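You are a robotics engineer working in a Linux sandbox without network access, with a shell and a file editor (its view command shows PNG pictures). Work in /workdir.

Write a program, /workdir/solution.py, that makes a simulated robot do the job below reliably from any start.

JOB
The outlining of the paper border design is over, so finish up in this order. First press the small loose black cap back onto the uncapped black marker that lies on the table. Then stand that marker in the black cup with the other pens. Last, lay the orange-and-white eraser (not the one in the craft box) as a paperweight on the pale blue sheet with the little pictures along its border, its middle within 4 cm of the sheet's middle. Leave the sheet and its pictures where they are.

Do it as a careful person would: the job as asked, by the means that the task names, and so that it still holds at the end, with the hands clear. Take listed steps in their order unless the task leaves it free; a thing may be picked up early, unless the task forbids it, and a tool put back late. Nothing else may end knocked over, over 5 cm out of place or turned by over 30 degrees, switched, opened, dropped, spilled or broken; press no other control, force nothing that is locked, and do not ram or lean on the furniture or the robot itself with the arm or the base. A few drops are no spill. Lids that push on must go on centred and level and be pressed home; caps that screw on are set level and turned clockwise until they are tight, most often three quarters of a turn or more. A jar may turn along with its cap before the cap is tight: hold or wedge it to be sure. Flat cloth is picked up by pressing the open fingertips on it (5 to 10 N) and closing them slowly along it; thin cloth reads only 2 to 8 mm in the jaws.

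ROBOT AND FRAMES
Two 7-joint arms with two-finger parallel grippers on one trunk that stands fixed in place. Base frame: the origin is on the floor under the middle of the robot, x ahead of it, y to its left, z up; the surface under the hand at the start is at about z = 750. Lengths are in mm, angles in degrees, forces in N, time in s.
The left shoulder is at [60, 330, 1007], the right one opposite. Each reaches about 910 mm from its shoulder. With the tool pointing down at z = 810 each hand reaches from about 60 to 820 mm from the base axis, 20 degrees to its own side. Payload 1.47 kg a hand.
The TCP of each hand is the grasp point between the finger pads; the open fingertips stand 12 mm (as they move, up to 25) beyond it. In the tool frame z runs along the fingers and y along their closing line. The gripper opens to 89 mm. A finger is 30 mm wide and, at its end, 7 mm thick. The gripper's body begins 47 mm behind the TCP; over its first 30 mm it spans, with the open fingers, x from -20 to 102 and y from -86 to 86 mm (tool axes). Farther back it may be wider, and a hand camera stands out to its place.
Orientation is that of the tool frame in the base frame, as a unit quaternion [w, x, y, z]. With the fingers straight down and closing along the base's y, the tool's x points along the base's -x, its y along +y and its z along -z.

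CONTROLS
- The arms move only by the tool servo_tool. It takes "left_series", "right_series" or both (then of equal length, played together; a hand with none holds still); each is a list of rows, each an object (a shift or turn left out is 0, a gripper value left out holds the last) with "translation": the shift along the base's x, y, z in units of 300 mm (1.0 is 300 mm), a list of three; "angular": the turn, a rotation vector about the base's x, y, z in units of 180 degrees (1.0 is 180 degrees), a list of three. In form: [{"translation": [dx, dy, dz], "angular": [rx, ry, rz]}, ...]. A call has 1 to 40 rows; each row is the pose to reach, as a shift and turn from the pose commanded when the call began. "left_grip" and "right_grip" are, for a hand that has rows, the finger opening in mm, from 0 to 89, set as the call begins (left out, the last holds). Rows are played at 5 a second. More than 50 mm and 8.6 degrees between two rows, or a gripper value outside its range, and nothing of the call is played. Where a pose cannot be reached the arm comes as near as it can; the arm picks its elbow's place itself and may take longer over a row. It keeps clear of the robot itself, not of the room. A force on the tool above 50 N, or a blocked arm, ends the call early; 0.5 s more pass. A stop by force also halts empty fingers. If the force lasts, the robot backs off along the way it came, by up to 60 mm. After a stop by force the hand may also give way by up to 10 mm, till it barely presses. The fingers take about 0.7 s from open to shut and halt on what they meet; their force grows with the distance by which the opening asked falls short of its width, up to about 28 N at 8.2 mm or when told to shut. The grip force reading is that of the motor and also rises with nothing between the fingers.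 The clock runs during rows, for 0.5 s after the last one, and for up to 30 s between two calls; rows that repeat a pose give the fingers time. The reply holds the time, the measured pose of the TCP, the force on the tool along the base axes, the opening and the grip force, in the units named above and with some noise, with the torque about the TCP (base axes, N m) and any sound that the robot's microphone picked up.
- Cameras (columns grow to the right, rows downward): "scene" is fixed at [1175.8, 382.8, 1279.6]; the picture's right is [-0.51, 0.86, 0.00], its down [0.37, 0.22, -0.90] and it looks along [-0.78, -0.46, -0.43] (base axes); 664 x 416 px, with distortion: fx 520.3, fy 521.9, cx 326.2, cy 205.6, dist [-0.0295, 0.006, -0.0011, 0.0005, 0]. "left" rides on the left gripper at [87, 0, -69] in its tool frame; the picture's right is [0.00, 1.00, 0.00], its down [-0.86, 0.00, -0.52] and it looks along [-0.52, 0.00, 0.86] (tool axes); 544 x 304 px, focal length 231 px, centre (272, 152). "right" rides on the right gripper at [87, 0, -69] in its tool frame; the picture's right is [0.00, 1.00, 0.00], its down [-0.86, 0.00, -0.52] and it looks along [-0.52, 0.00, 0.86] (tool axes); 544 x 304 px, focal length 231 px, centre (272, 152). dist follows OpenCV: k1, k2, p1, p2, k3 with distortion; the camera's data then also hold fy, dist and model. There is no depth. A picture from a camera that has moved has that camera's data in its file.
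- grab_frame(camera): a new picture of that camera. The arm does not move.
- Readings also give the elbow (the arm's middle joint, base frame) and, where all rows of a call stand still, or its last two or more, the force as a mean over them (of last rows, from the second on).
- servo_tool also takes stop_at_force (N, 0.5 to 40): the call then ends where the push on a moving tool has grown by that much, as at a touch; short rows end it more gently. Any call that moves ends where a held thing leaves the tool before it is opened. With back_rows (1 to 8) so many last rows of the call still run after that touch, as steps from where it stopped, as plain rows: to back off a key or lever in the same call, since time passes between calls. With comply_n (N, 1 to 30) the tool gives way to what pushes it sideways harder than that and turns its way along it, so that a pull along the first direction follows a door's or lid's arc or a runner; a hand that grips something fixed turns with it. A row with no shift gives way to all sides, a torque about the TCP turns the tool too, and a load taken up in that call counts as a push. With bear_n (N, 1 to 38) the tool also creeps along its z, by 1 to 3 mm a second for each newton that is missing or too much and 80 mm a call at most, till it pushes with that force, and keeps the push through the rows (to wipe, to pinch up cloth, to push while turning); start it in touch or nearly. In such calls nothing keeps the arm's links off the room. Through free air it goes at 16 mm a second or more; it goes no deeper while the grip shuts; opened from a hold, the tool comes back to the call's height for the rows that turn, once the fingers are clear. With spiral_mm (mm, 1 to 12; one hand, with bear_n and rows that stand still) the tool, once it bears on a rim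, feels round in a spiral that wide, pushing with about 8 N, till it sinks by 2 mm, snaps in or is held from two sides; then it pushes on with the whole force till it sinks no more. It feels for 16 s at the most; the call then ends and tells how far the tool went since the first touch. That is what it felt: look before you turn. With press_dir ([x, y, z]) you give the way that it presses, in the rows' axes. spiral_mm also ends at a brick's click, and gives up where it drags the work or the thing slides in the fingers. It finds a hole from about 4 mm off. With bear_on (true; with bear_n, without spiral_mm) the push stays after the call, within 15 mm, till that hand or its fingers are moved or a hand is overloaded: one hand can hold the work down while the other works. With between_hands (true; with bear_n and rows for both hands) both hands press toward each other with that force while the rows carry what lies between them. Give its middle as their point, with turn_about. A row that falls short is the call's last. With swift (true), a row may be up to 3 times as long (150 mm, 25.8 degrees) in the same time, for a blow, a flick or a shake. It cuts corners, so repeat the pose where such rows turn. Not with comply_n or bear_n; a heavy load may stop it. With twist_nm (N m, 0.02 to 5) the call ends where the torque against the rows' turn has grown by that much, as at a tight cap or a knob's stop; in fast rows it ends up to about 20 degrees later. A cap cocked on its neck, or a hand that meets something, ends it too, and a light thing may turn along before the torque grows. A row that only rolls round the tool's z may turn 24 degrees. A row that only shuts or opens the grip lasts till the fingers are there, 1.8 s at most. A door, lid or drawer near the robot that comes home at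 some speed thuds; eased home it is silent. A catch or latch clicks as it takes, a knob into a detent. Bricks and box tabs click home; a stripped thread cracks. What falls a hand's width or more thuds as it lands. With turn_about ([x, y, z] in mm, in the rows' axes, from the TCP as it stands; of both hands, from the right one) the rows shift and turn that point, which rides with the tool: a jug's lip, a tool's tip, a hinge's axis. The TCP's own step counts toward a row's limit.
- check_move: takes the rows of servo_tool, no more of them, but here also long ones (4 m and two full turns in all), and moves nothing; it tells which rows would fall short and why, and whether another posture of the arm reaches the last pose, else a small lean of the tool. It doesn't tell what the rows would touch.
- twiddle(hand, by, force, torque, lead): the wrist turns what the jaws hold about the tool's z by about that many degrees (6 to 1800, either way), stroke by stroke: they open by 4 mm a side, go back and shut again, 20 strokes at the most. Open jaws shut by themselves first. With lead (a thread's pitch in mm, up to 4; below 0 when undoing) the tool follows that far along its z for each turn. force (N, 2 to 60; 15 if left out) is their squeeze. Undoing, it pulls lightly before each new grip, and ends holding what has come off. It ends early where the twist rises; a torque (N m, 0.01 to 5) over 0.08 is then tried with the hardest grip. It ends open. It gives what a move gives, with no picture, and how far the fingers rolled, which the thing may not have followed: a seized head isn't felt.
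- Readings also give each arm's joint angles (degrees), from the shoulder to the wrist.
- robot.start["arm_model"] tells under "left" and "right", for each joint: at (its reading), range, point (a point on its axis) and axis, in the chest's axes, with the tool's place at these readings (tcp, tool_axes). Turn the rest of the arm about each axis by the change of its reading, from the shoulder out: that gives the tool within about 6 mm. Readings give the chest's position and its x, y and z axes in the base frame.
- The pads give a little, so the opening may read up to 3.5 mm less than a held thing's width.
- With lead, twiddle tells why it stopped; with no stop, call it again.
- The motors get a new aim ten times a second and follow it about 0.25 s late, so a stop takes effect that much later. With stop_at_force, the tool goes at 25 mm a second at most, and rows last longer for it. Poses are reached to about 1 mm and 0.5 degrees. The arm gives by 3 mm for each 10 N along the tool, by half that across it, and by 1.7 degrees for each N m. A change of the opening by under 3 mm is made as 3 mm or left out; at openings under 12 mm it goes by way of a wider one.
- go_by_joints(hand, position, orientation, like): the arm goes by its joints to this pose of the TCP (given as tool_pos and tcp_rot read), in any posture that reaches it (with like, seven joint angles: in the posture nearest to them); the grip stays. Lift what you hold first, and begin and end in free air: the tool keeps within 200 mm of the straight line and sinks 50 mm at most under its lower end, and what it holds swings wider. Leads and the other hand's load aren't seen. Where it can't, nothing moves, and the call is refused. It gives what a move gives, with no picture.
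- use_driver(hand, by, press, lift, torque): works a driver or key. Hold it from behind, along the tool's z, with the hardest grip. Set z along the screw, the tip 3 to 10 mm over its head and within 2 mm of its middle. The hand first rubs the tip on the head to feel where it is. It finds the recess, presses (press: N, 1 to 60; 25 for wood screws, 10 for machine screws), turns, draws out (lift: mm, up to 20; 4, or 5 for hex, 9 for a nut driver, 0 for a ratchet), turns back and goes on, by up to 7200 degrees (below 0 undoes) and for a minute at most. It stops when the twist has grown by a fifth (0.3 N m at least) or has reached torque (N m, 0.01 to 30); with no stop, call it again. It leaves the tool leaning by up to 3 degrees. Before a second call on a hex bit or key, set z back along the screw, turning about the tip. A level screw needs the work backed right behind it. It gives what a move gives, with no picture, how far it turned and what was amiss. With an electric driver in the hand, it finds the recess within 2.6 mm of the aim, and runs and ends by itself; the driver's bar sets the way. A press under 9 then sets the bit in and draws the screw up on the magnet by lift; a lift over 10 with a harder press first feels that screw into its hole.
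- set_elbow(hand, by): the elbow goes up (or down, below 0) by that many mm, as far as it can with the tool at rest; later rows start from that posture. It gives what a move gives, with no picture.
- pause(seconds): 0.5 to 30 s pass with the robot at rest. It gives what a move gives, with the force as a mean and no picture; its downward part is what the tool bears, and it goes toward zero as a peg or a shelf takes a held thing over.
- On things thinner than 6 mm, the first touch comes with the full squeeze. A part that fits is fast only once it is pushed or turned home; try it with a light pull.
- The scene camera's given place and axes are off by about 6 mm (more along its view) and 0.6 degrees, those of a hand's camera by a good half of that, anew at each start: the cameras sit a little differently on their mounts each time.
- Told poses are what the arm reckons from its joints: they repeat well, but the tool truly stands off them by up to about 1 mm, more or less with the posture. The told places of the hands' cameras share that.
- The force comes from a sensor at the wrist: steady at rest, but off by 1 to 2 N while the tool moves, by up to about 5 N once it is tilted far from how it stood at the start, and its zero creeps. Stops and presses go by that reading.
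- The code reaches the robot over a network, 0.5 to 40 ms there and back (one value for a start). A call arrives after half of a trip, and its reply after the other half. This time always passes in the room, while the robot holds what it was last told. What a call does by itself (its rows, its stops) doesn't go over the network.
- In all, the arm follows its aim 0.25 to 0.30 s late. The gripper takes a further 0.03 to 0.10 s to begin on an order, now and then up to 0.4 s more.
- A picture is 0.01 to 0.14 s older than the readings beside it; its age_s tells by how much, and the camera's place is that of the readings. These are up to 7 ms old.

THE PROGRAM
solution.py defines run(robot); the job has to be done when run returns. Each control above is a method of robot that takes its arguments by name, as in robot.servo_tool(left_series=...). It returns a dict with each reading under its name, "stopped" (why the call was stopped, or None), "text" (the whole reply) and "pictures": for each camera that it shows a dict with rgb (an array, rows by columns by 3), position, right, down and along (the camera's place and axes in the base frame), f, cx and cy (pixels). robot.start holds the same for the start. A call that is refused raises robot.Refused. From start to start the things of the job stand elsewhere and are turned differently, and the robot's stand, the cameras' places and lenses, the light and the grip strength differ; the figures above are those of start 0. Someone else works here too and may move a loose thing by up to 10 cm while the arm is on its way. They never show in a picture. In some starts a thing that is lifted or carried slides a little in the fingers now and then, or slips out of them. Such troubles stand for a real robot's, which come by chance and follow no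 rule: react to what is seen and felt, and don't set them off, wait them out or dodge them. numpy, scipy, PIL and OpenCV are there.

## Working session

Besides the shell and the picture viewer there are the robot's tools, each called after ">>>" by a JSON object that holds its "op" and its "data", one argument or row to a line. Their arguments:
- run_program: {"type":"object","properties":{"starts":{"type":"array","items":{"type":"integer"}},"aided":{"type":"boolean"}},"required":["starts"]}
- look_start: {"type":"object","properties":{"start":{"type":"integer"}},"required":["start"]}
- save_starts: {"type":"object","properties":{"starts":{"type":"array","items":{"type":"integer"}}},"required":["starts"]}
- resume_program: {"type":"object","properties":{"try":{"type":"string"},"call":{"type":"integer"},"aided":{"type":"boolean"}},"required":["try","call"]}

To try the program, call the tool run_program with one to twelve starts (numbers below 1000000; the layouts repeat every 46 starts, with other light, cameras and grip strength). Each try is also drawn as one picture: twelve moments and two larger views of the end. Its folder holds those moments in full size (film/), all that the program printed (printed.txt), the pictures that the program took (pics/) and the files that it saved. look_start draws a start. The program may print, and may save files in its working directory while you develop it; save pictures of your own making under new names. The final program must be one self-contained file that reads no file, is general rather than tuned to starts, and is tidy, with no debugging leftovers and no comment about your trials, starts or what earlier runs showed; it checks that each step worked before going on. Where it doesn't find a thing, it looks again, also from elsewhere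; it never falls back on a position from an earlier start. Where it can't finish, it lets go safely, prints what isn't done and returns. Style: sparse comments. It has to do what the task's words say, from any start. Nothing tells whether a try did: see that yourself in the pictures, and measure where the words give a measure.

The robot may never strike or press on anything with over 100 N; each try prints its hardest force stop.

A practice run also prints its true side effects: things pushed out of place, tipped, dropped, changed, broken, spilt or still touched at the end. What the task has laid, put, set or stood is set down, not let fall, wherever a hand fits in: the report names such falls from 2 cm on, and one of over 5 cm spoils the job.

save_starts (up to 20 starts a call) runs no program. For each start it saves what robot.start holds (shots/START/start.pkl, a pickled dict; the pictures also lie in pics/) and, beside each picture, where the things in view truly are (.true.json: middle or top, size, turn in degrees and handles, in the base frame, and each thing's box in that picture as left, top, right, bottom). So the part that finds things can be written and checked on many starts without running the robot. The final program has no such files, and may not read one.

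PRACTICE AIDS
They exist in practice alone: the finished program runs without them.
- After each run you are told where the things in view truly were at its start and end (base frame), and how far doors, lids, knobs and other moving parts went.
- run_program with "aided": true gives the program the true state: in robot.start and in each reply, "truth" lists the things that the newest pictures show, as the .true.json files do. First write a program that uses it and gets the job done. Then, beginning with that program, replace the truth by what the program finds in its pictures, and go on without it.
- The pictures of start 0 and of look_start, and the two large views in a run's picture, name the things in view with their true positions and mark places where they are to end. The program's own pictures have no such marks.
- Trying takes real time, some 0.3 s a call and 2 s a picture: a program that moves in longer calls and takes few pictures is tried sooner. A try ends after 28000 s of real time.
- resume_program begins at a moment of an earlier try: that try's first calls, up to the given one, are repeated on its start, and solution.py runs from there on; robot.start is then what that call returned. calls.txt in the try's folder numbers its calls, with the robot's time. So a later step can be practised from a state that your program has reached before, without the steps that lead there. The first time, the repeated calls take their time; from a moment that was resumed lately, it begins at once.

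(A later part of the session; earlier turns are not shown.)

>>> {"op": "run_program", "data": {
  "starts": [1003,2011,3020,4032,5047]
}}

```text
start 1003: the program ran to its end; ended at 224 s after 158 calls; force stops 0; side effects: none; picture: runs/042_start1003/film.png
truly, at the start (base frame, mm): permanent marker middle [387.0, 280.0, 756.0], turned 90.0 degrees; pen cup middle [573.0, 99.0, 796.0], turned -86.0 degrees; eraser middle [507.0, -19.0, 756.0], turned -149.0 degrees; border sheet middle [787.0, -56.0, 750.0], its own corners [[904.0, -188.0, 750.0], [886.0, 91.0, 750.0], [670.0, 76.0, 750.0], [688.0, -202.0, 750.0]], 100% lying open; ballpoint pen cap middle [591.0, 64.0, 876.0], turned -49.0 degrees; paint marker cap middle [558.0, 109.0, 864.0], turned -52.0 degrees; whiteboard marker cap middle [573.0, 117.0, 871.0], turned -148.0 degrees; gel pen cap middle [605.0, 74.0, 882.0], turned -4.0 degrees; felt pen cap middle [601.0, 128.0, 886.0], turned 143.0 degrees; highlighter cap middle [559.0, 90.0, 848.0], turned 63.0 degrees; felt pen cap middle [614.0, 93.0, 888.0], turned 43.0 degrees; felt pen cap middle [613.0, 111.0, 894.0], turned 92.0 degrees; pencil middle [574.0, 65.0, 840.0], turned -97.0 degrees; permanent marker cap middle [400.0, 100.0, 767.0], turned 90.0 degrees; ballpoint pen middle [587.0, 71.0, 821.0], turned -49.0 degrees; paint marker middle [558.0, 109.0, 815.0], turned -52.0 degrees
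truly, at the end (base frame, mm): permanent marker middle [580.0, 95.0, 821.0], turned 39.0 degrees; pen cup middle [573.0, 99.0, 796.0], turned -86.0 degrees; eraser middle [787.0, -56.0, 756.0], turned -165.0 degrees; border sheet middle [787.0, -56.0, 750.0], its own corners [[904.0, -188.0, 750.0], [886.0, 91.0, 750.0], [670.0, 76.0, 750.0], [688.0, -202.0, 750.0]], 100% lying open; rubber roller middle [534.0, 434.0, 762.0], turned 98.0 degrees; roller drum middle [525.0, 500.0, 766.0], turned to 0.6 degrees (shut 0.0, open 360.0); paint marker cap middle [545.0, 119.0, 864.0], turned -52.0 degrees; envelope cut-out middle [635.0, 354.0, 750.0], its own corners [[648.0, 327.0, 750.0], [655.0, 378.0, 751.0], [622.0, 383.0, 751.0], [615.0, 331.0, 750.0]], 100% lying open; felt pen cap middle [601.0, 127.0, 886.0], turned 143.0 degrees; camera cut-out middle [634.0, 465.0, 750.0], its own corners [[642.0, 443.0, 750.0], [651.0, 480.0, 751.0], [629.0, 486.0, 751.0], [620.0, 449.0, 750.0]], 100% lying open; whiteboard marker cap middle [573.0, 117.0, 871.0], turned -148.0 degrees; plant cut-out middle [649.0, 415.0, 750.0], its own corners [[670.0, 416.0, 750.0], [666.0, 427.0, 750.0], [633.0, 423.0, 751.0], [641.0, 398.0, 750.0]], 100% lying open; lamp cut-out middle [626.0, 274.0, 750.0], its own corners [[636.0, 247.0, 750.0], [639.0, 279.0, 750.0], [608.0, 286.0, 750.0], [621.0, 250.0, 750.0]], 100% lying open; felt pen cap middle [613.0, 111.0, 894.0], turned 92.0 degrees; permanent marker cap middle [580.0, 95.0, 877.0], turned 79.0 degrees; highlighter cap middle [559.0, 90.0, 848.0], turned 63.0 degrees
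truly, parts that move: roller drum turns from 0 (shut) to 360 (open) degrees: 0.6 at the start, 0.6 to 0.6 on the way, 0.6 at the end; box latch turns from 0 (shut) to 128 (open) degrees: 128 at the start, 128 to 128 on the way, 128 at the end; binder clip jaw turns from 0 (shut) to 35 (open) degrees: -0 at the start, -0 to -0 on the way, -0 at the end; binder clip jaw turns from 0 (shut) to 35 (open) degrees: -0 at the start, -0 to -0 on the way, -0 at the end; binder clip jaw turns from 0 (shut) to 35 (open) degrees: -0 at the start, -0 to -0 on the way, -0 at the end; binder clip jaw turns from 0 (shut) to 35 (open) degrees: -0 at the start, -0 to -0 on the way, -0 at the end
Done.

start 2011: the program ran to its end; ended at 414 s after 237 calls; force stops 0; side effects: none; picture: runs/042_start2011/film.png
truly, at the start (base frame, mm): permanent marker middle [387.0, 180.0, 756.0], turned 90.0 degrees; pen cup middle [482.0, 8.0, 796.0], turned 13.0 degrees; eraser middle [665.0, -170.0, 756.0], turned 126.0 degrees; border sheet middle [787.0, -155.0, 750.0], its own corners [[904.0, -287.0, 750.0], [886.0, -9.0, 750.0], [670.0, -23.0, 750.0], [689.0, -302.0, 750.0]], 100% lying open; felt pen cap middle [464.0, 46.0, 894.0], turned -169.0 degrees; felt pen cap middle [482.0, 49.0, 888.0], turned 142.0 degrees; felt pen cap middle [449.0, 32.0, 886.0], turned -118.0 degrees; gel pen cap middle [501.0, 43.0, 882.0], turned 95.0 degrees; ballpoint pen cap middle [514.0, 32.0, 876.0], turned 50.0 degrees; whiteboard marker cap middle [464.0, 6.0, 871.0], turned -49.0 degrees; paint marker cap middle [474.0, -8.0, 864.0], turned 47.0 degrees; felt pen middle [467.0, 37.0, 830.0], turned -169.0 degrees; highlighter cap middle [493.0, -4.0, 848.0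], turned 162.0 degrees; felt pen middle [482.0, 40.0, 827.0], turned 142.0 degrees; felt pen middle [456.0, 26.0, 826.0], turned -118.0 degrees; pencil middle [516.0, 14.0, 840.0], turned 2.0 degrees
truly, at the end (base frame, mm): permanent marker middle [483.0, 15.0, 821.0], turned 33.0 degrees; pen cup middle [482.0, 8.0, 796.0], turned 13.0 degrees; eraser middle [788.0, -155.0, 756.0], turned -165.0 degrees; border sheet middle [787.0, -156.0, 750.0], its own corners [[904.0, -288.0, 750.0], [886.0, -9.0, 750.0], [670.0, -24.0, 750.0], [689.0, -302.0, 750.0]], 100% lying open; roller drum middle [525.0, 400.0, 766.0], turned to 0.6 degrees (shut 0.0, open 360.0); rubber roller middle [534.0, 334.0, 762.0], turned 98.0 degrees; lined note slip middle [525.0, 555.0, 750.0], its own corners [[557.0, 489.0, 750.0], [568.0, 615.0, 750.0], [492.0, 622.0, 750.0], [481.0, 495.0, 750.0]], 100% lying open; paper burnisher middle [615.0, 500.0, 753.0], turned 102.0 degrees; camera cut-out middle [634.0, 365.0, 750.0], its own corners [[642.0, 344.0, 750.0], [651.0, 381.0, 751.0], [629.0, 386.0, 751.0], [620.0, 349.0, 750.0]], 100% lying open; plant cut-out middle [649.0, 315.0, 750.0], its own corners [[670.0, 316.0, 750.0], [666.0, 327.0, 750.0], [633.0, 324.0, 751.0], [641.0, 298.0, 750.0]], 100% lying open; envelope cut-out middle [635.0, 255.0, 750.0], its own corners [[648.0, 227.0, 750.0], [655.0, 279.0, 751.0], [622.0, 284.0, 751.0], [615.0, 231.0, 750.0]], 100% lying open; felt pen cap middle [464.0, 46.0, 894.0], turned -169.0 degrees; felt pen cap middle [482.0, 49.0, 888.0], turned 142.0 degrees; clock cut-out middle [701.0, 377.0, 750.0], its own corners [[711.0, 360.0, 750.0], [719.0, 382.0, 751.0], [691.0, 393.0, 751.0], [684.0, 368.0, 750.0]], 100% lying open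; rubber stamp middle [510.0, 685.0, 789.0], turned 105.0 degrees; gel pen cap middle [501.0, 43.0, 882.0], turned 95.0 degrees
truly, parts that move: roller drum turns from 0 (shut) to 360 (open) degrees: 0.6 at the start, 0.6 to 0.6 on the way, 0.6 at the end; box latch turns from 0 (shut) to 128 (open) degrees: 128 at the start, 128 to 128 on the way, 128 at the end; binder clip jaw turns from 0 (shut) to 35 (open) degrees: -0 at the start, -0 to -0 on the way, -0 at the end; binder clip jaw turns from 0 (shut) to 35 (open) degrees: -0 at the start, -0 to -0 on the way, -0 at the end; binder clip jaw turns from 0 (shut) to 35 (open) degrees: -0 at the start, -0 to -0 on the way, -0 at the end; binder clip jaw turns from 0 (shut) to 35 (open) degrees: -0 at the start, -0 to -0 on the way, -0 at the end; binder clip jaw turns from 0 (shut) to 35 (open) degrees: -0 at the start, -0 to -0 on the way, -0 at the end
Trying again: the cap slipped out of the fingers.
Trying again: the cap had to be moved to a better place first.
Trying again: the cap slipped out of the fingers.
Trying again: the cap slipped out of the fingers.
Trying again: the cap had to be moved to a better place first.
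Trying again: the eraser slipped out of the fingers.
Done.

start 3020: the program ran to its end; ended at 221 s after 146 calls; force stops 0; side effects: none; picture: runs/042_start3020/film.png
truly, at the start (base frame, mm): permanent marker middle [387.0, 180.0, 756.0], turned 90.0 degrees; pen cup middle [508.0, 72.0, 796.0], turned -3.0 degrees; eraser middle [234.0, -165.0, 756.0], turned 57.0 degrees; border sheet middle [787.0, -155.0, 750.0], its own corners [[904.0, -287.0, 750.0], [886.0, -9.0, 750.0], [670.0, -23.0, 750.0], [689.0, -302.0, 750.0]], 100% lying open; felt pen cap middle [500.0, 113.0, 894.0], turned 175.0 degrees; felt pen cap middle [483.0, 104.0, 886.0], turned -134.0 degrees; felt pen cap middle [519.0, 112.0, 888.0], turned 126.0 degrees; whiteboard marker cap middle [490.0, 75.0, 871.0], turned -65.0 degrees; gel pen cap middle [536.0, 101.0, 882.0], turned 79.0 degrees; paint marker cap middle [496.0, 58.0, 864.0], turned 31.0 degrees; ballpoint pen cap middle [545.0, 86.0, 876.0], turned 34.0 degrees; highlighter cap middle [515.0, 57.0, 848.0], turned 146.0 degrees; felt pen middle [488.0, 97.0, 826.0], turned -134.0 degrees; felt pen middle [502.0, 104.0, 830.0], turned 175.0 degrees; felt pen middle [517.0, 103.0, 827.0], turned 126.0 degrees; whiteboard marker middle [490.0, 75.0, 818.0], turned -65.0 degrees
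truly, at the end (base frame, mm): permanent marker middle [511.0, 77.0, 821.0], turned 43.0 degrees; pen cup middle [508.0, 72.0, 796.0], turned -3.0 degrees; eraser middle [785.0, -156.0, 756.0], turned 16.0 degrees; border sheet middle [787.0, -155.0, 750.0], its own corners [[904.0, -287.0, 750.0], [885.0, -9.0, 750.0], [670.0, -23.0, 750.0], [689.0, -302.0, 750.0]], 100% lying open; roller drum middle [525.0, 400.0, 766.0], turned to 0.6 degrees (shut 0.0, open 360.0); rubber roller middle [534.0, 334.0, 762.0], turned 98.0 degrees; felt pen cap middle [500.0, 113.0, 894.0], turned 176.0 degrees; felt pen cap middle [519.0, 112.0, 888.0], turned 126.0 degrees; felt pen cap middle [483.0, 104.0, 886.0], turned -134.0 degrees; lined note slip middle [525.0, 555.0, 750.0], its own corners [[557.0, 489.0, 750.0], [568.0, 615.0, 750.0], [492.0, 622.0, 750.0], [481.0, 495.0, 750.0]], 100% lying open; paper burnisher middle [615.0, 500.0, 753.0], turned 102.0 degrees; camera cut-out middle [634.0, 365.0, 750.0], its own corners [[642.0, 344.0, 750.0], [651.0, 381.0, 751.0], [629.0, 386.0, 751.0], [620.0, 349.0, 750.0]], 100% lying open; gel pen cap middle [536.0, 101.0, 882.0], turned 79.0 degrees; plant cut-out middle [649.0, 315.0, 750.0], its own corners [[670.0, 316.0, 750.0], [666.0, 327.0, 750.0], [633.0, 324.0, 751.0], [641.0, 298.0, 750.0]], 100% lying open; permanent marker cap middle [511.0, 77.0, 877.0], turned 150.0 degrees; whiteboard marker cap middle [490.0, 75.0, 871.0], turned -65.0 degrees
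truly, parts that move: roller drum turns from 0 (shut) to 360 (open) degrees: 0.6 at the start, 0.6 to 0.6 on the way, 0.6 at the end; box latch turns from 0 (shut) to 128 (open) degrees: 128 at the start, 128 to 128 on the way, 128 at the end; binder clip jaw turns from 0 (shut) to 35 (open) degrees: -0 at the start, -0 to -0 on the way, -0 at the end; binder clip jaw turns from 0 (shut) to 35 (open) degrees: -0 at the start, -0 to -0 on the way, -0 at the end; binder clip jaw turns from 0 (shut) to 35 (open) degrees: -0 at the start, -0 to -0 on the way, -0 at the end
Done.

start 4032: the program ran to its end; ended at 256 s after 178 calls; force stops 0; side effects: none; picture: runs/042_start4032/film.png
truly, at the start (base frame, mm): permanent marker middle [387.0, 180.0, 756.0], turned 90.0 degrees; pen cup middle [508.0, 72.0, 796.0], turned -3.0 degrees; eraser middle [234.0, -165.0, 756.0], turned 57.0 degrees; border sheet middle [787.0, -156.0, 750.0], its own corners [[904.0, -288.0, 750.0], [886.0, -9.0, 750.0], [670.0, -24.0, 750.0], [688.0, -302.0, 750.0]], 100% lying open; felt pen cap middle [501.0, 113.0, 894.0], turned 175.0 degrees; felt pen cap middle [483.0, 104.0, 886.0], turned -134.0 degrees; felt pen cap middle [519.0, 112.0, 888.0], turned 126.0 degrees; gel pen cap middle [536.0, 101.0, 882.0], turned 79.0 degrees; whiteboard marker cap middle [490.0, 74.0, 871.0], turned -65.0 degrees; ballpoint pen cap middle [545.0, 86.0, 876.0], turned 34.0 degrees; paint marker cap middle [496.0, 58.0, 864.0], turned 31.0 degrees; highlighter cap middle [515.0, 57.0, 848.0], turned 146.0 degrees; felt pen middle [502.0, 104.0, 830.0], turned 175.0 degrees; felt pen middle [488.0, 96.0, 826.0], turned -134.0 degrees; felt pen middle [517.0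, 103.0, 827.0], turned 126.0 degrees; pencil middle [542.0, 68.0, 840.0], turned -14.0 degrees
truly, at the end (base frame, mm): permanent marker middle [512.0, 77.0, 821.0], turned 42.0 degrees; pen cup middle [508.0, 72.0, 796.0], turned -3.0 degrees; eraser middle [787.0, -154.0, 756.0], turned 105.0 degrees; border sheet middle [787.0, -156.0, 750.0], its own corners [[904.0, -288.0, 750.0], [885.0, -9.0, 750.0], [670.0, -24.0, 750.0], [688.0, -302.0, 750.0]], 100% lying open; roller drum middle [525.0, 400.0, 766.0], turned to 0.6 degrees (shut 0.0, open 360.0); rubber roller middle [534.0, 334.0, 762.0], turned 98.0 degrees; felt pen cap middle [501.0, 113.0, 894.0], turned 175.0 degrees; felt pen cap middle [519.0, 112.0, 888.0], turned 126.0 degrees; felt pen cap middle [483.0, 104.0, 886.0], turned -134.0 degrees; lined note slip middle [525.0, 555.0, 750.0], its own corners [[557.0, 488.0, 750.0], [568.0, 615.0, 750.0], [493.0, 622.0, 750.0], [482.0, 495.0, 750.0]], 100% lying open; paper burnisher middle [615.0, 500.0, 753.0], turned 102.0 degrees; gel pen cap middle [536.0, 101.0, 882.0], turned 79.0 degrees; permanent marker cap middle [512.0, 77.0, 877.0], turned 154.0 degrees; whiteboard marker cap middle [490.0, 74.0, 871.0], turned -65.0 degrees; ballpoint pen cap middle [545.0, 86.0, 876.0], turned 34.0 degrees; felt pen middle [502.0, 104.0, 830.0], turned 175.0 degrees
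truly, parts that move: roller drum turns from 0 (shut) to 360 (open) degrees: 0.6 at the start, 0.6 to 0.6 on the way, 0.6 at the end; box latch turns from 0 (shut) to 128 (open) degrees: 128 at the start, 128 to 128 on the way, 128 at the end; binder clip jaw turns from 0 (shut) to 35 (open) degrees: -0 at the start, -0 to -0 on the way, -0 at the end; binder clip jaw turns from 0 (shut) to 35 (open) degrees: -0 at the start, -0 to -0 on the way, -0 at the end; binder clip jaw turns from 0 (shut) to 35 (open) degrees: -0 at the start, -0 to -0 on the way, -0 at the end
Done.

start 5047: the program ran to its end; ended at 213 s after 128 calls; force stops 0; side effects: none; picture: runs/042_start5047/film.png
truly, at the start (base frame, mm): permanent marker middle [387.0, 180.0, 756.0], turned 90.0 degrees; pen cup middle [482.0, 8.0, 796.0], turned 13.0 degrees; eraser middle [665.0, -170.0, 756.0], turned 126.0 degrees; border sheet middle [787.0, -156.0, 750.0], its own corners [[904.0, -288.0, 750.0], [886.0, -9.0, 750.0], [670.0, -24.0, 750.0], [688.0, -302.0, 750.0]], 100% lying open; felt pen cap middle [464.0, 45.0, 894.0], turned -169.0 degrees; felt pen cap middle [449.0, 31.0, 886.0], turned -118.0 degrees; felt pen cap middle [482.0, 49.0, 888.0], turned 142.0 degrees; gel pen cap middle [501.0, 43.0, 882.0], turned 95.0 degrees; whiteboard marker cap middle [464.0, 5.0, 871.0], turned -49.0 degrees; ballpoint pen cap middle [514.0, 31.0, 876.0], turned 50.0 degrees; paint marker cap middle [474.0, -8.0, 864.0], turned 47.0 degrees; highlighter cap middle [493.0, -4.0, 848.0], turned 162.0 degrees; felt pen middle [467.0, 37.0, 830.0], turned -169.0 degrees; felt pen middle [456.0, 26.0, 826.0], turned -118.0 degrees; felt pen middle [482.0, 40.0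, 827.0], turned 142.0 degrees; pencil middle [516.0, 14.0, 840.0], turned 2.0 degrees
truly, at the end (base frame, mm): permanent marker middle [485.0, 14.0, 821.0], turned 49.0 degrees; pen cup middle [482.0, 8.0, 796.0], turned 13.0 degrees; eraser middle [788.0, -157.0, 756.0], turned -165.0 degrees; border sheet middle [789.0, -159.0, 750.0], its own corners [[906.0, -290.0, 750.0], [887.0, -12.0, 750.0], [671.0, -27.0, 750.0], [691.0, -306.0, 750.0]], 100% lying open; rubber roller middle [534.0, 334.0, 762.0], turned 98.0 degrees; felt pen cap middle [464.0, 45.0, 894.0], turned -169.0 degrees; felt pen cap middle [482.0, 49.0, 888.0], turned 142.0 degrees; gel pen cap middle [501.0, 43.0, 882.0], turned 95.0 degrees; felt pen cap middle [449.0, 32.0, 886.0], turned -118.0 degrees; ballpoint pen cap middle [514.0, 31.0, 876.0], turned 50.0 degrees; lamp cut-out middle [626.0, 174.0, 750.0], its own corners [[636.0, 147.0, 750.0], [639.0, 179.0, 750.0], [608.0, 186.0, 750.0], [621.0, 150.0, 750.0]], 100% lying open; backpack cut-out middle [725.0, -291.0, 751.0], its own corners [[756.0, -301.0, 750.0], [736.0, -275.0, 751.0], [701.0, -279.0, 751.0], [697.0, -306.0, 751.0]], 100% lying open; permanent marker cap middle [485.0, 14.0, 877.0], turned -32.0 degrees; felt pen middle [467.0, 37.0, 830.0], turned -169.0 degrees; felt pen middle [482.0, 40.0, 827.0], turned 142.0 degrees; whiteboard marker cap middle [464.0, 5.0, 871.0], turned -49.0 degrees
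truly, parts that move: roller drum turns from 0 (shut) to 360 (open) degrees: 0.6 at the start, 0.6 to 0.6 on the way, 0.6 at the end; box latch turns from 0 (shut) to 128 (open) degrees: 128 at the start, 128 to 128 on the way, 128 at the end; binder clip jaw turns from 0 (shut) to 35 (open) degrees: -0 at the start, -0 to -0 on the way, -0 at the end; binder clip jaw turns from 0 (shut) to 35 (open) degrees: -0 at the start, -0 to -0 on the way, -0 at the end; binder clip jaw turns from 0 (shut) to 35 (open) degrees: -0 at the start, -0 to -0 on the way, -0 at the end; binder clip jaw turns from 0 (shut) to 35 (open) degrees: -0 at the start, -0 to -0 on the way, -0 at the end; binder clip jaw turns from 0 (shut) to 35 (open) degrees: -0 at the start, -0 to -0 on the way, -0 at the end; binder clip jaw turns from 0 (shut) to 35 (open) degrees: -0 at the start, -0 to -0 on the way, -0 at the end
Done.
```

>>> {"op": "run_program", "data": {
  "starts": [6000,7003,8010,9043,10007]
}}

```text
start 6000: the program ran to its end; ended at 283 s after 215 calls; force stops 0; side effects: none; picture: runs/043_start6000/film.png
truly, at the start (base frame, mm): permanent marker middle [387.0, 230.0, 756.0], turned 90.0 degrees; pen cup middle [622.0, 21.0, 796.0], turned -117.0 degrees; eraser middle [514.0, 35.0, 756.0], turned -107.0 degrees; border sheet middle [787.0, -106.0, 750.0], its own corners [[904.0, -238.0, 750.0], [886.0, 41.0, 750.0], [670.0, 26.0, 750.0], [688.0, -252.0, 750.0]], 100% lying open; ballpoint pen cap middle [619.0, -19.0, 876.0], turned -80.0 degrees; gel pen cap middle [637.0, -16.0, 882.0], turned -35.0 degrees; felt pen cap middle [654.0, -5.0, 888.0], turned 12.0 degrees; pencil middle [605.0, -9.0, 840.0], turned -128.0 degrees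; highlighter cap middle [606.0, 20.0, 848.0], turned 32.0 degrees; paint marker cap middle [614.0, 37.0, 864.0], turned -83.0 degrees; felt pen cap middle [663.0, 11.0, 894.0], turned 62.0 degrees; whiteboard marker cap middle [631.0, 36.0, 871.0], turned -179.0 degrees; felt pen cap middle [661.0, 31.0, 886.0], turned 112.0 degrees; ballpoint pen middle [620.0, -11.0, 821.0], turned -80.0 degrees; gel pen middle [634.0, -9.0, 824.0], turned -35.0 degrees; felt pen middle [647.0, 0.0, 827.0], turned 12.0 degrees
truly, at the end (base frame, mm): pen cup middle [622.0, 21.0, 796.0], turned -117.0 degrees; eraser middle [514.0, 35.0, 756.0], turned -107.0 degrees; border sheet middle [787.0, -106.0, 750.0], its own corners [[904.0, -238.0, 750.0], [886.0, 41.0, 750.0], [670.0, 26.0, 750.0], [688.0, -252.0, 750.0]], 100% lying open; roller drum middle [525.0, 450.0, 766.0], turned to 0.6 degrees (shut 0.0, open 360.0); rubber roller middle [534.0, 384.0, 762.0], turned 98.0 degrees; camera cut-out middle [634.0, 415.0, 750.0], its own corners [[642.0, 393.0, 750.0], [651.0, 430.0, 751.0], [629.0, 436.0, 751.0], [620.0, 399.0, 750.0]], 100% lying open; plant cut-out middle [649.0, 365.0, 750.0], its own corners [[670.0, 366.0, 750.0], [666.0, 377.0, 750.0], [633.0, 373.0, 751.0], [641.0, 348.0, 750.0]], 100% lying open; envelope cut-out middle [635.0, 304.0, 750.0], its own corners [[648.0, 277.0, 750.0], [655.0, 328.0, 751.0], [622.0, 333.0, 751.0], [615.0, 281.0, 750.0]], 100% lying open; lined note slip middle [525.0, 605.0, 750.0], its own corners [[557.0, 538.0, 750.0], [568.0, 665.0, 750.0], [493.0, 672.0, 750.0], [482.0, 545.0, 750.0]], 100% lying open; paper burnisher middle [615.0, 550.0, 753.0], turned 102.0 degrees; lamp cut-out middle [626.0, 224.0, 750.0], its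 own corners [[636.0, 197.0, 750.0], [639.0, 229.0, 750.0], [608.0, 236.0, 750.0], [621.0, 200.0, 750.0]], 100% lying open; clock cut-out middle [701.0, 427.0, 750.0], its own corners [[712.0, 410.0, 750.0], [719.0, 431.0, 751.0], [691.0, 442.0, 751.0], [685.0, 417.0, 750.0]], 100% lying open; shoe cut-out middle [715.0, 371.0, 750.0], its own corners [[730.0, 358.0, 750.0], [713.0, 395.0, 751.0], [703.0, 361.0, 750.0], [711.0, 349.0, 750.0]], 100% lying open; rubber stamp middle [510.0, 735.0, 789.0], turned 105.0 degrees; cap cut-out middle [759.0, 406.0, 750.0], its own corners [[768.0, 389.0, 750.0], [766.0, 429.0, 751.0], [746.0, 402.0, 750.0], [752.0, 391.0, 750.0]], 100% lying open; backpack cut-out middle [722.0, -237.0, 751.0], its own corners [[753.0, -248.0, 750.0], [734.0, -221.0, 751.0], [699.0, -225.0, 751.0], [694.0, -252.0, 751.0]], 100% lying open
truly, parts that move: roller drum turns from 0 (shut) to 360 (open) degrees: 0.6 at the start, 0.6 to 0.6 on the way, 0.6 at the end; box latch turns from 0 (shut) to 128 (open) degrees: 128 at the start, 128 to 128 on the way, 128 at the end; glue stick wheel turns from 0 (shut) to 2880 (open) degrees: -0 at the start, -0 to -0 on the way, -0 at the end; box lid turns from 0 (shut) to 188 (open) degrees: 188 at the start, 188 to 188 on the way, 188 at the end
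Trying again: the marker is not in the cup.
Stopping: the marker is nowhere to be seen.
Not done: stand the marker in the cup; lay the eraser on the sheet.

start 7003: the program ran to its end; ended at 435 s after 274 calls; force stops 0; side effects: none; picture: runs/043_start7003/film.png
truly, at the start (base frame, mm): permanent marker middle [437.0, 230.0, 756.0], turned 90.0 degrees; pen cup middle [612.0, -82.0, 796.0], turned 22.0 degrees; eraser middle [370.0, -207.0, 756.0], turned 30.0 degrees; border sheet middle [837.0, -105.0, 750.0], its own corners [[954.0, -237.0, 750.0], [935.0, 41.0, 750.0], [720.0, 27.0, 750.0], [739.0, -252.0, 750.0]], 100% lying open; permanent marker cap middle [450.0, 50.0, 767.0], turned 90.0 degrees; felt pen cap middle [576.0, -64.0, 886.0], turned -109.0 degrees; felt pen cap middle [588.0, -48.0, 894.0], turned -159.0 degrees; felt pen cap middle [605.0, -41.0, 888.0], turned 151.0 degrees; whiteboard marker cap middle [595.0, -87.0, 871.0], turned -40.0 degrees; paint marker cap middle [607.0, -99.0, 864.0], turned 56.0 degrees; gel pen cap middle [625.0, -44.0, 882.0], turned 104.0 degrees; ballpoint pen cap middle [640.0, -53.0, 876.0], turned 59.0 degrees; highlighter cap middle [625.0, -92.0, 848.0], turned 171.0 degrees; felt pen middle [593.0, -56.0, 830.0], turned -159.0 degrees; felt pen middle [583.0, -68.0, 826.0], turned -109.0 degrees; felt pen middle [607.0, -50.0, 827.0], turned 151.0 degrees
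truly, at the end (base frame, mm): permanent marker middle [613.0, -75.0, 821.0], turned -21.0 degrees; pen cup middle [612.0, -82.0, 796.0], turned 22.0 degrees; eraser middle [839.0, -104.0, 756.0], turned -135.0 degrees; border sheet middle [837.0, -105.0, 750.0], its own corners [[954.0, -237.0, 750.0], [936.0, 41.0, 750.0], [720.0, 27.0, 750.0], [739.0, -252.0, 750.0]], 100% lying open; roller drum middle [575.0, 450.0, 766.0], turned to 0.6 degrees (shut 0.0, open 360.0); rubber roller middle [584.0, 384.0, 762.0], turned 98.0 degrees; lined note slip middle [575.0, 605.0, 750.0], its own corners [[607.0, 539.0, 750.0], [618.0, 665.0, 750.0], [542.0, 672.0, 750.0], [531.0, 545.0, 750.0]], 100% lying open; camera cut-out middle [684.0, 415.0, 750.0], its own corners [[692.0, 394.0, 750.0], [701.0, 431.0, 751.0], [679.0, 436.0, 751.0], [670.0, 399.0, 750.0]], 100% lying open; paint marker cap middle [607.0, -99.0, 864.0], turned 56.0 degrees; whiteboard marker cap middle [595.0, -87.0, 871.0], turned -40.0 degrees; envelope cut-out middle [685.0, 305.0, 750.0], its own corners [[698.0, 277.0, 750.0], [705.0, 329.0, 751.0], [672.0, 334.0, 751.0], [665.0, 281.0, 750.0]], 100% lying open; plant cut-out middle [699.0, 365.0, 750.0], its own corners [[720.0, 366.0, 750.0], [716.0, 377.0, 750.0], [683.0, 374.0, 751.0], [691.0, 348.0, 750.0]], 100% lying open; paper burnisher middle [665.0, 550.0, 753.0], turned 102.0 degrees; felt pen cap middle [576.0, -64.0, 886.0], turned -108.0 degrees; permanent marker cap middle [613.0, -75.0, 877.0], turned 48.0 degrees; highlighter cap middle [625.0, -92.0, 848.0], turned 171.0 degrees
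truly, parts that move: roller drum turns from 0 (shut) to 360 (open) degrees: 0.6 at the start, 0.6 to 0.6 on the way, 0.6 at the end; box latch turns from 0 (shut) to 128 (open) degrees: 128 at the start, 128 to 128 on the way, 128 at the end; binder clip jaw turns from 0 (shut) to 35 (open) degrees: -0 at the start, -0 to -0 on the way, -0 at the end; binder clip jaw turns from 0 (shut) to 35 (open) degrees: -0 at the start, -0 to -0 on the way, -0 at the end
Trying again: the cap slipped out of the fingers.
Trying again: the cap had to be moved to a better place first.
Trying again: the marker has shifted too far in the fingers.
Trying again: the cap slipped out of the fingers.
Trying again: the marker slipped out of the fingers.
Trying again: the marker has shifted too far in the fingers.
Trying again: the eraser slipped out of the fingers.
Done.

start 8010: the program ran to its end; ended at 219 s after 151 calls; force stops 0; side effects: none; picture: runs/043_start8010/film.png
truly, at the start (base frame, mm): permanent marker middle [387.0, 230.0, 756.0], turned 90.0 degrees; pen cup middle [592.0, 16.0, 796.0], turned -142.0 degrees; eraser middle [468.0, 117.0, 756.0], turned 32.0 degrees; border sheet middle [787.0, -105.0, 750.0], its own corners [[904.0, -237.0, 750.0], [885.0, 41.0, 750.0], [670.0, 27.0, 750.0], [689.0, -252.0, 750.0]], 100% lying open; ballpoint pen cap middle [573.0, -19.0, 876.0], turned -104.0 degrees; gel pen cap middle [590.0, -24.0, 882.0], turned -60.0 degrees; felt pen cap middle [610.0, -21.0, 888.0], turned -12.0 degrees; felt pen cap middle [625.0, -10.0, 894.0], turned 37.0 degrees; pencil middle [564.0, -4.0, 840.0], turned -152.0 degrees; highlighter cap middle [577.0, 22.0, 848.0], turned 8.0 degrees; paint marker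 cap middle [592.0, 34.0, 864.0], turned -107.0 degrees; whiteboard marker cap middle [607.0, 26.0, 871.0], turned 157.0 degrees; felt pen cap middle [632.0, 9.0, 886.0], turned 88.0 degrees; ballpoint pen middle [577.0, -12.0, 821.0], turned -104.0 degrees; permanent marker cap middle [400.0, 50.0, 767.0], turned 90.0 degrees; gel pen middle [590.0, -15.0, 824.0], turned -60.0 degrees
truly, at the end (base frame, mm): permanent marker middle [592.0, 11.0, 821.0], turned 34.0 degrees; pen cup middle [592.0, 16.0, 796.0], turned -142.0 degrees; eraser middle [786.0, -106.0, 756.0], turned 15.0 degrees; border sheet middle [787.0, -105.0, 750.0], its own corners [[904.0, -237.0, 750.0], [886.0, 41.0, 750.0], [670.0, 27.0, 750.0], [688.0, -251.0, 750.0]], 100% lying open; rubber roller middle [534.0, 384.0, 762.0], turned 98.0 degrees; lamp cut-out middle [626.0, 225.0, 750.0], its own corners [[636.0, 198.0, 750.0], [638.0, 229.0, 750.0], [608.0, 236.0, 750.0], [621.0, 200.0, 750.0]], 100% lying open; paint marker cap middle [592.0, 34.0, 864.0], turned -107.0 degrees; gel pen cap middle [590.0, -24.0, 882.0], turned -60.0 degrees; backpack cut-out middle [722.0, -236.0, 751.0], its own corners [[753.0, -247.0, 750.0], [734.0, -220.0, 751.0], [698.0, -224.0, 751.0], [694.0, -251.0, 751.0]], 100% lying open; ballpoint pen cap middle [573.0, -19.0, 876.0], turned -104.0 degrees; whiteboard marker cap middle [607.0, 26.0, 871.0], turned 157.0 degrees; felt pen cap middle [610.0, -21.0, 888.0], turned -12.0 degrees; highlighter cap middle [577.0, 22.0, 848.0], turned 8.0 degrees; permanent marker cap middle [592.0, 11.0, 877.0], turned 79.0 degrees
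truly, parts that move: roller drum turns from 0 (shut) to 360 (open) degrees: 0.6 at the start, 0.6 to 0.6 on the way, 0.6 at the end; box latch turns from 0 (shut) to 128 (open) degrees: 128 at the start, 128 to 128 on the way, 128 at the end; binder clip jaw turns from 0 (shut) to 35 (open) degrees: -0 at the start, -0 to -0 on the way, -0 at the end; binder clip jaw turns from 0 (shut) to 35 (open) degrees: -0 at the start, -0 to -0 on the way, -0 at the end; binder clip jaw turns from 0 (shut) to 35 (open) degrees: -0 at the start, -0 to -0 on the way, -0 at the end
Done.

start 9043: the program ran to its end; ended at 216 s after 136 calls; force stops 0; side effects: none; picture: runs/043_start9043/film.png
truly, at the start (base frame, mm): permanent marker middle [387.0, 230.0, 756.0], turned 90.0 degrees; pen cup middle [635.0, -109.0, 796.0], turned 172.0 degrees; eraser middle [559.0, -221.0, 756.0], turned -51.0 degrees; border sheet middle [787.0, -105.0, 750.0], its own corners [[904.0, -237.0, 750.0], [885.0, 41.0, 750.0], [670.0, 27.0, 750.0], [689.0, -252.0, 750.0]], 100% lying open; gel pen cap middle [605.0, -135.0, 882.0], turned -106.0 degrees; ballpoint pen cap middle [597.0, -120.0, 876.0], turned -150.0 degrees; felt pen cap middle [621.0, -147.0, 888.0], turned -58.0 degrees; felt pen cap middle [639.0, -150.0, 894.0], turned -9.0 degrees; felt pen cap middle [657.0, -142.0, 886.0], turned 42.0 degrees; pencil middle [601.0, -103.0, 840.0], turned 162.0 degrees; whiteboard marker cap middle [653.0, -113.0, 871.0], turned 111.0 degrees; highlighter cap middle [629.0, -94.0, 848.0], turned -38.0 degrees; paint marker cap middle [648.0, -96.0, 864.0], turned -153.0 degrees; gel pen middle [611.0, -129.0, 824.0], turned -106.0 degrees; ballpoint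 pen middle [604.0, -117.0, 821.0], turned -150.0 degrees; felt pen middle [624.0, -139.0, 827.0], turned -58.0 degrees
truly, at the end (base frame, mm): permanent marker middle [632.0, -113.0, 821.0], turned 20.0 degrees; pen cup middle [635.0, -109.0, 796.0], turned 172.0 degrees; eraser middle [786.0, -106.0, 756.0], turned -120.0 degrees; border sheet middle [787.0, -105.0, 750.0], its own corners [[904.0, -237.0, 750.0], [886.0, 41.0, 750.0], [670.0, 27.0, 750.0], [689.0, -252.0, 750.0]], 100% lying open; roller drum middle [525.0, 450.0, 766.0], turned to 0.6 degrees (shut 0.0, open 360.0); rubber roller middle [534.0, 384.0, 762.0], turned 98.0 degrees; camera cut-out middle [634.0, 415.0, 750.0], its own corners [[642.0, 394.0, 750.0], [651.0, 431.0, 751.0], [629.0, 436.0, 751.0], [620.0, 399.0, 750.0]], 100% lying open; felt pen cap middle [621.0, -147.0, 888.0], turned -58.0 degrees; gel pen cap middle [605.0, -135.0, 882.0], turned -106.0 degrees; felt pen cap middle [639.0, -150.0, 894.0], turned -9.0 degrees; plant cut-out middle [649.0, 365.0, 750.0], its own corners [[670.0, 366.0, 750.0], [666.0, 377.0, 750.0], [633.0, 374.0, 751.0], [641.0, 348.0, 750.0]], 100% lying open; envelope cut-out middle [635.0, 305.0, 750.0], its own corners [[648.0, 277.0, 750.0], [655.0, 329.0, 751.0], [622.0, 334.0, 751.0], [615.0, 281.0, 750.0]], 100% lying open; lined note slip middle [525.0, 605.0, 750.0], its own corners [[557.0, 539.0, 750.0], [568.0, 665.0, 750.0], [492.0, 672.0, 750.0], [481.0, 545.0, 750.0]], 100% lying open; ballpoint pen cap middle [597.0, -120.0, 876.0], turned -150.0 degrees; paper burnisher middle [615.0, 550.0, 753.0], turned 102.0 degrees; felt pen cap middle [657.0, -142.0, 886.0], turned 42.0 degrees
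truly, parts that move: roller drum turns from 0 (shut) to 360 (open) degrees: 0.6 at the start, 0.6 to 0.6 on the way, 0.6 at the end; box latch turns from 0 (shut) to 128 (open) degrees: 128 at the start, 128 to 128 on the way, 128 at the end; binder clip jaw turns from 0 (shut) to 35 (open) degrees: -0 at the start, -0 to -0 on the way, -0 at the end
Done.

start 10007: the program ran to its end; ended at 241 s after 163 calls; force stops 0; side effects: none; picture: runs/043_start10007/film.png
truly, at the start (base frame, mm): permanent marker middle [387.0, 230.0, 756.0], turned 90.0 degrees; pen cup middle [637.0, -159.0, 796.0], turned 134.0 degrees; eraser middle [463.0, 77.0, 756.0], turned -61.0 degrees; border sheet middle [787.0, -106.0, 750.0], its own corners [[904.0, -238.0, 750.0], [886.0, 41.0, 750.0], [670.0, 26.0, 750.0], [688.0, -252.0, 750.0]], 100% lying open; gel pen cap middle [597.0, -161.0, 882.0], turned -145.0 degrees; felt pen cap middle [602.0, -180.0, 888.0], turned -97.0 degrees; ballpoint pen cap middle [600.0, -144.0, 876.0], turned 171.0 degrees; felt pen cap middle [614.0, -194.0, 894.0], turned -48.0 degrees; felt pen cap middle [634.0, -199.0, 886.0], turned 3.0 degrees; whiteboard marker cap middle [648.0, -173.0, 871.0], turned 72.0 degrees; pencil middle [614.0, -133.0, 840.0], turned 123.0 degrees; paint marker cap middle [655.0, -157.0, 864.0], turned 168.0 degrees; highlighter cap middle [642.0, -143.0, 848.0], turned -77.0 degrees; gel pen middle [605.0, -160.0, 824.0], turned -145.0 degrees; felt pen middle [609.0, -175.0, 827.0], turned -97.0 degrees; ballpoint pen middle [608.0, -146.0, 821.0], turned 171.0 degrees
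truly, at the end (base frame, mm): permanent marker middle [632.0, -161.0, 821.0], turned 18.0 degrees; pen cup middle [637.0, -159.0, 796.0], turned 134.0 degrees; eraser middle [787.0, -106.0, 756.0], turned -135.0 degrees; border sheet middle [787.0, -106.0, 750.0], its own corners [[904.0, -238.0, 750.0], [886.0, 41.0, 750.0], [670.0, 26.0, 750.0], [688.0, -252.0, 750.0]], 100% lying open; felt pen cap middle [614.0, -194.0, 894.0], turned -48.0 degrees; felt pen cap middle [602.0, -180.0, 888.0], turned -97.0 degrees; felt pen cap middle [633.0, -199.0, 886.0], turned 3.0 degrees; gel pen cap middle [597.0, -161.0, 882.0], turned -145.0 degrees; ballpoint pen cap middle [600.0, -144.0, 876.0], turned 171.0 degrees; permanent marker cap middle [632.0, -161.0, 877.0], turned 69.0 degrees; whiteboard marker cap middle [648.0, -173.0, 871.0], turned 72.0 degrees; felt pen middle [620.0, -186.0, 830.0], turned -48.0 degrees; felt pen middle [609.0, -175.0, 827.0], turned -97.0 degrees; felt pen middle [635.0, -191.0, 826.0], turned 3.0 degrees; gel pen middle [605.0, -160.0, 824.0], turned -145.0 degrees; paint marker cap middle [655.0, -157.0, 864.0], turned 168.0 degrees
truly, parts that move: roller drum turns from 0 (shut) to 360 (open) degrees: 0.6 at the start, 0.6 to 0.6 on the way, 0.6 at the end; binder clip jaw turns from 0 (shut) to 35 (open) degrees: -0 at the start, -0 to -0 on the way, -0 at the end; binder clip jaw turns from 0 (shut) to 35 (open) degrees: -0 at the start, -0 to -0 on the way, -0 at the end; binder clip jaw turns from 0 (shut) to 35 (open) degrees: -0 at the start, -0 to -0 on the way, -0 at the end; binder clip jaw turns from 0 (shut) to 35 (open) degrees: -0 at the start, -0 to -0 on the way, -0 at the end; binder clip jaw turns from 0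 (shut) to 35 (open) degrees: -0 at the start, -0 to -0 on the way, -0 at the end; box latch turns from 0 (shut) to 128 (open) degrees: 128 at the start, 128 to 128 on the way, 128 at the end; binder clip jaw turns from 0 (shut) to 35 (open) degrees: -0 at the start, -0 to -0 on the way, -0 at the end
Done.
```

```bash
cd /workdir && ls runs/043_start6000 && ls runs/043_start6000/pics/*.png | xargs -n1 basename | tr '\n' ' ' && grep -n grab_frame runs/043_start6000/calls.txt | cut -d: -f2 | tr '\n' ';'
```

```text
calls.txt
film
film.png
pics
printed.txt
solution.py
000_left.png 000_right.png 000_scene.png 006_left.png 009_left.png 015_left.png 026_right.png 029_right.png 034_right.png 044_left.png 045_right.png 048_left.png 050_left.png 078_left.png 079_right.png 092_right.png 096_right.png 107_right.png 110_right.png 115_left.png 121_left.png 124_left.png 129_left.png 132_left.png 136_left.png 140_left.png 144_left.png 147_left.png 150_left.png 154_left.png 157_left.png 160_left.png 164_left.png 167_left.png 171_left.png 174_left.png 177_left.png 181_left.png 184_left.png 188_left.png 192_left.png 195_left.png 199_left.png 202_left.png 206_left.png 209_left.png 212_left.png 215_left.png 219_left.png 223_left.png 226_left.png 229_left.png 233_left.png 236_left.png 239_left.png 242_left.png 4 15.3 s grab_frame;7 18.4 s grab_frame;12 26.4 s grab_frame;21 39.3 s grab_frame;24 41.0 s grab_frame;28 47.0 s grab_frame;36 64.4 s grab_frame;37 64.4 s grab_frame;40 66.3 s grab_frame;42 67.3 s grab_frame;65 92.4 s grab_frame;66 92.4 s grab_frame;77 106.5 s grab_frame;80 108.1 s grab_frame;89 124.8 s grab_frame;92 127.6 s grab_frame;96 134.1 s grab_frame;101 142.3 s grab_frame;104 146.7 s grab_frame;108 150.8 s grab_frame;111 154.9 s grab_frame;114 158.9 s grab_frame;118 164.3 s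 grab_frame;121 167.7 s grab_frame;124 171.9 s grab_frame;127 175.0 s grab_frame;130 178.5 s grab_frame;133 182.5 s grab_frame;136 186.5 s grab_frame;139 190.9 s grab_frame;142 194.6 s grab_frame;145 201.4 s grab_frame;148 206.1 s grab_frame;151 209.9 s grab_frame;154 212.6 s grab_frame;157 216.4 s grab_frame;161 220.9 s grab_frame;164 224.7 s grab_frame;167 227.2 s grab_frame;171 231.0 s grab_frame;174 234.2 s grab_frame;177 238.1 s grab_frame;180 243.5 s grab_frame;183 245.1 s grab_frame;186 248.2 s grab_frame;189 252.0 s grab_frame;193 256.9 s grab_frame;196 260.4 s grab_frame;199 264.3 s grab_frame;202 267.3 s grab_frame;205 271.8 s grab_frame;208 274.9 s grab_frame;211 278.7 s grab_frame;
```

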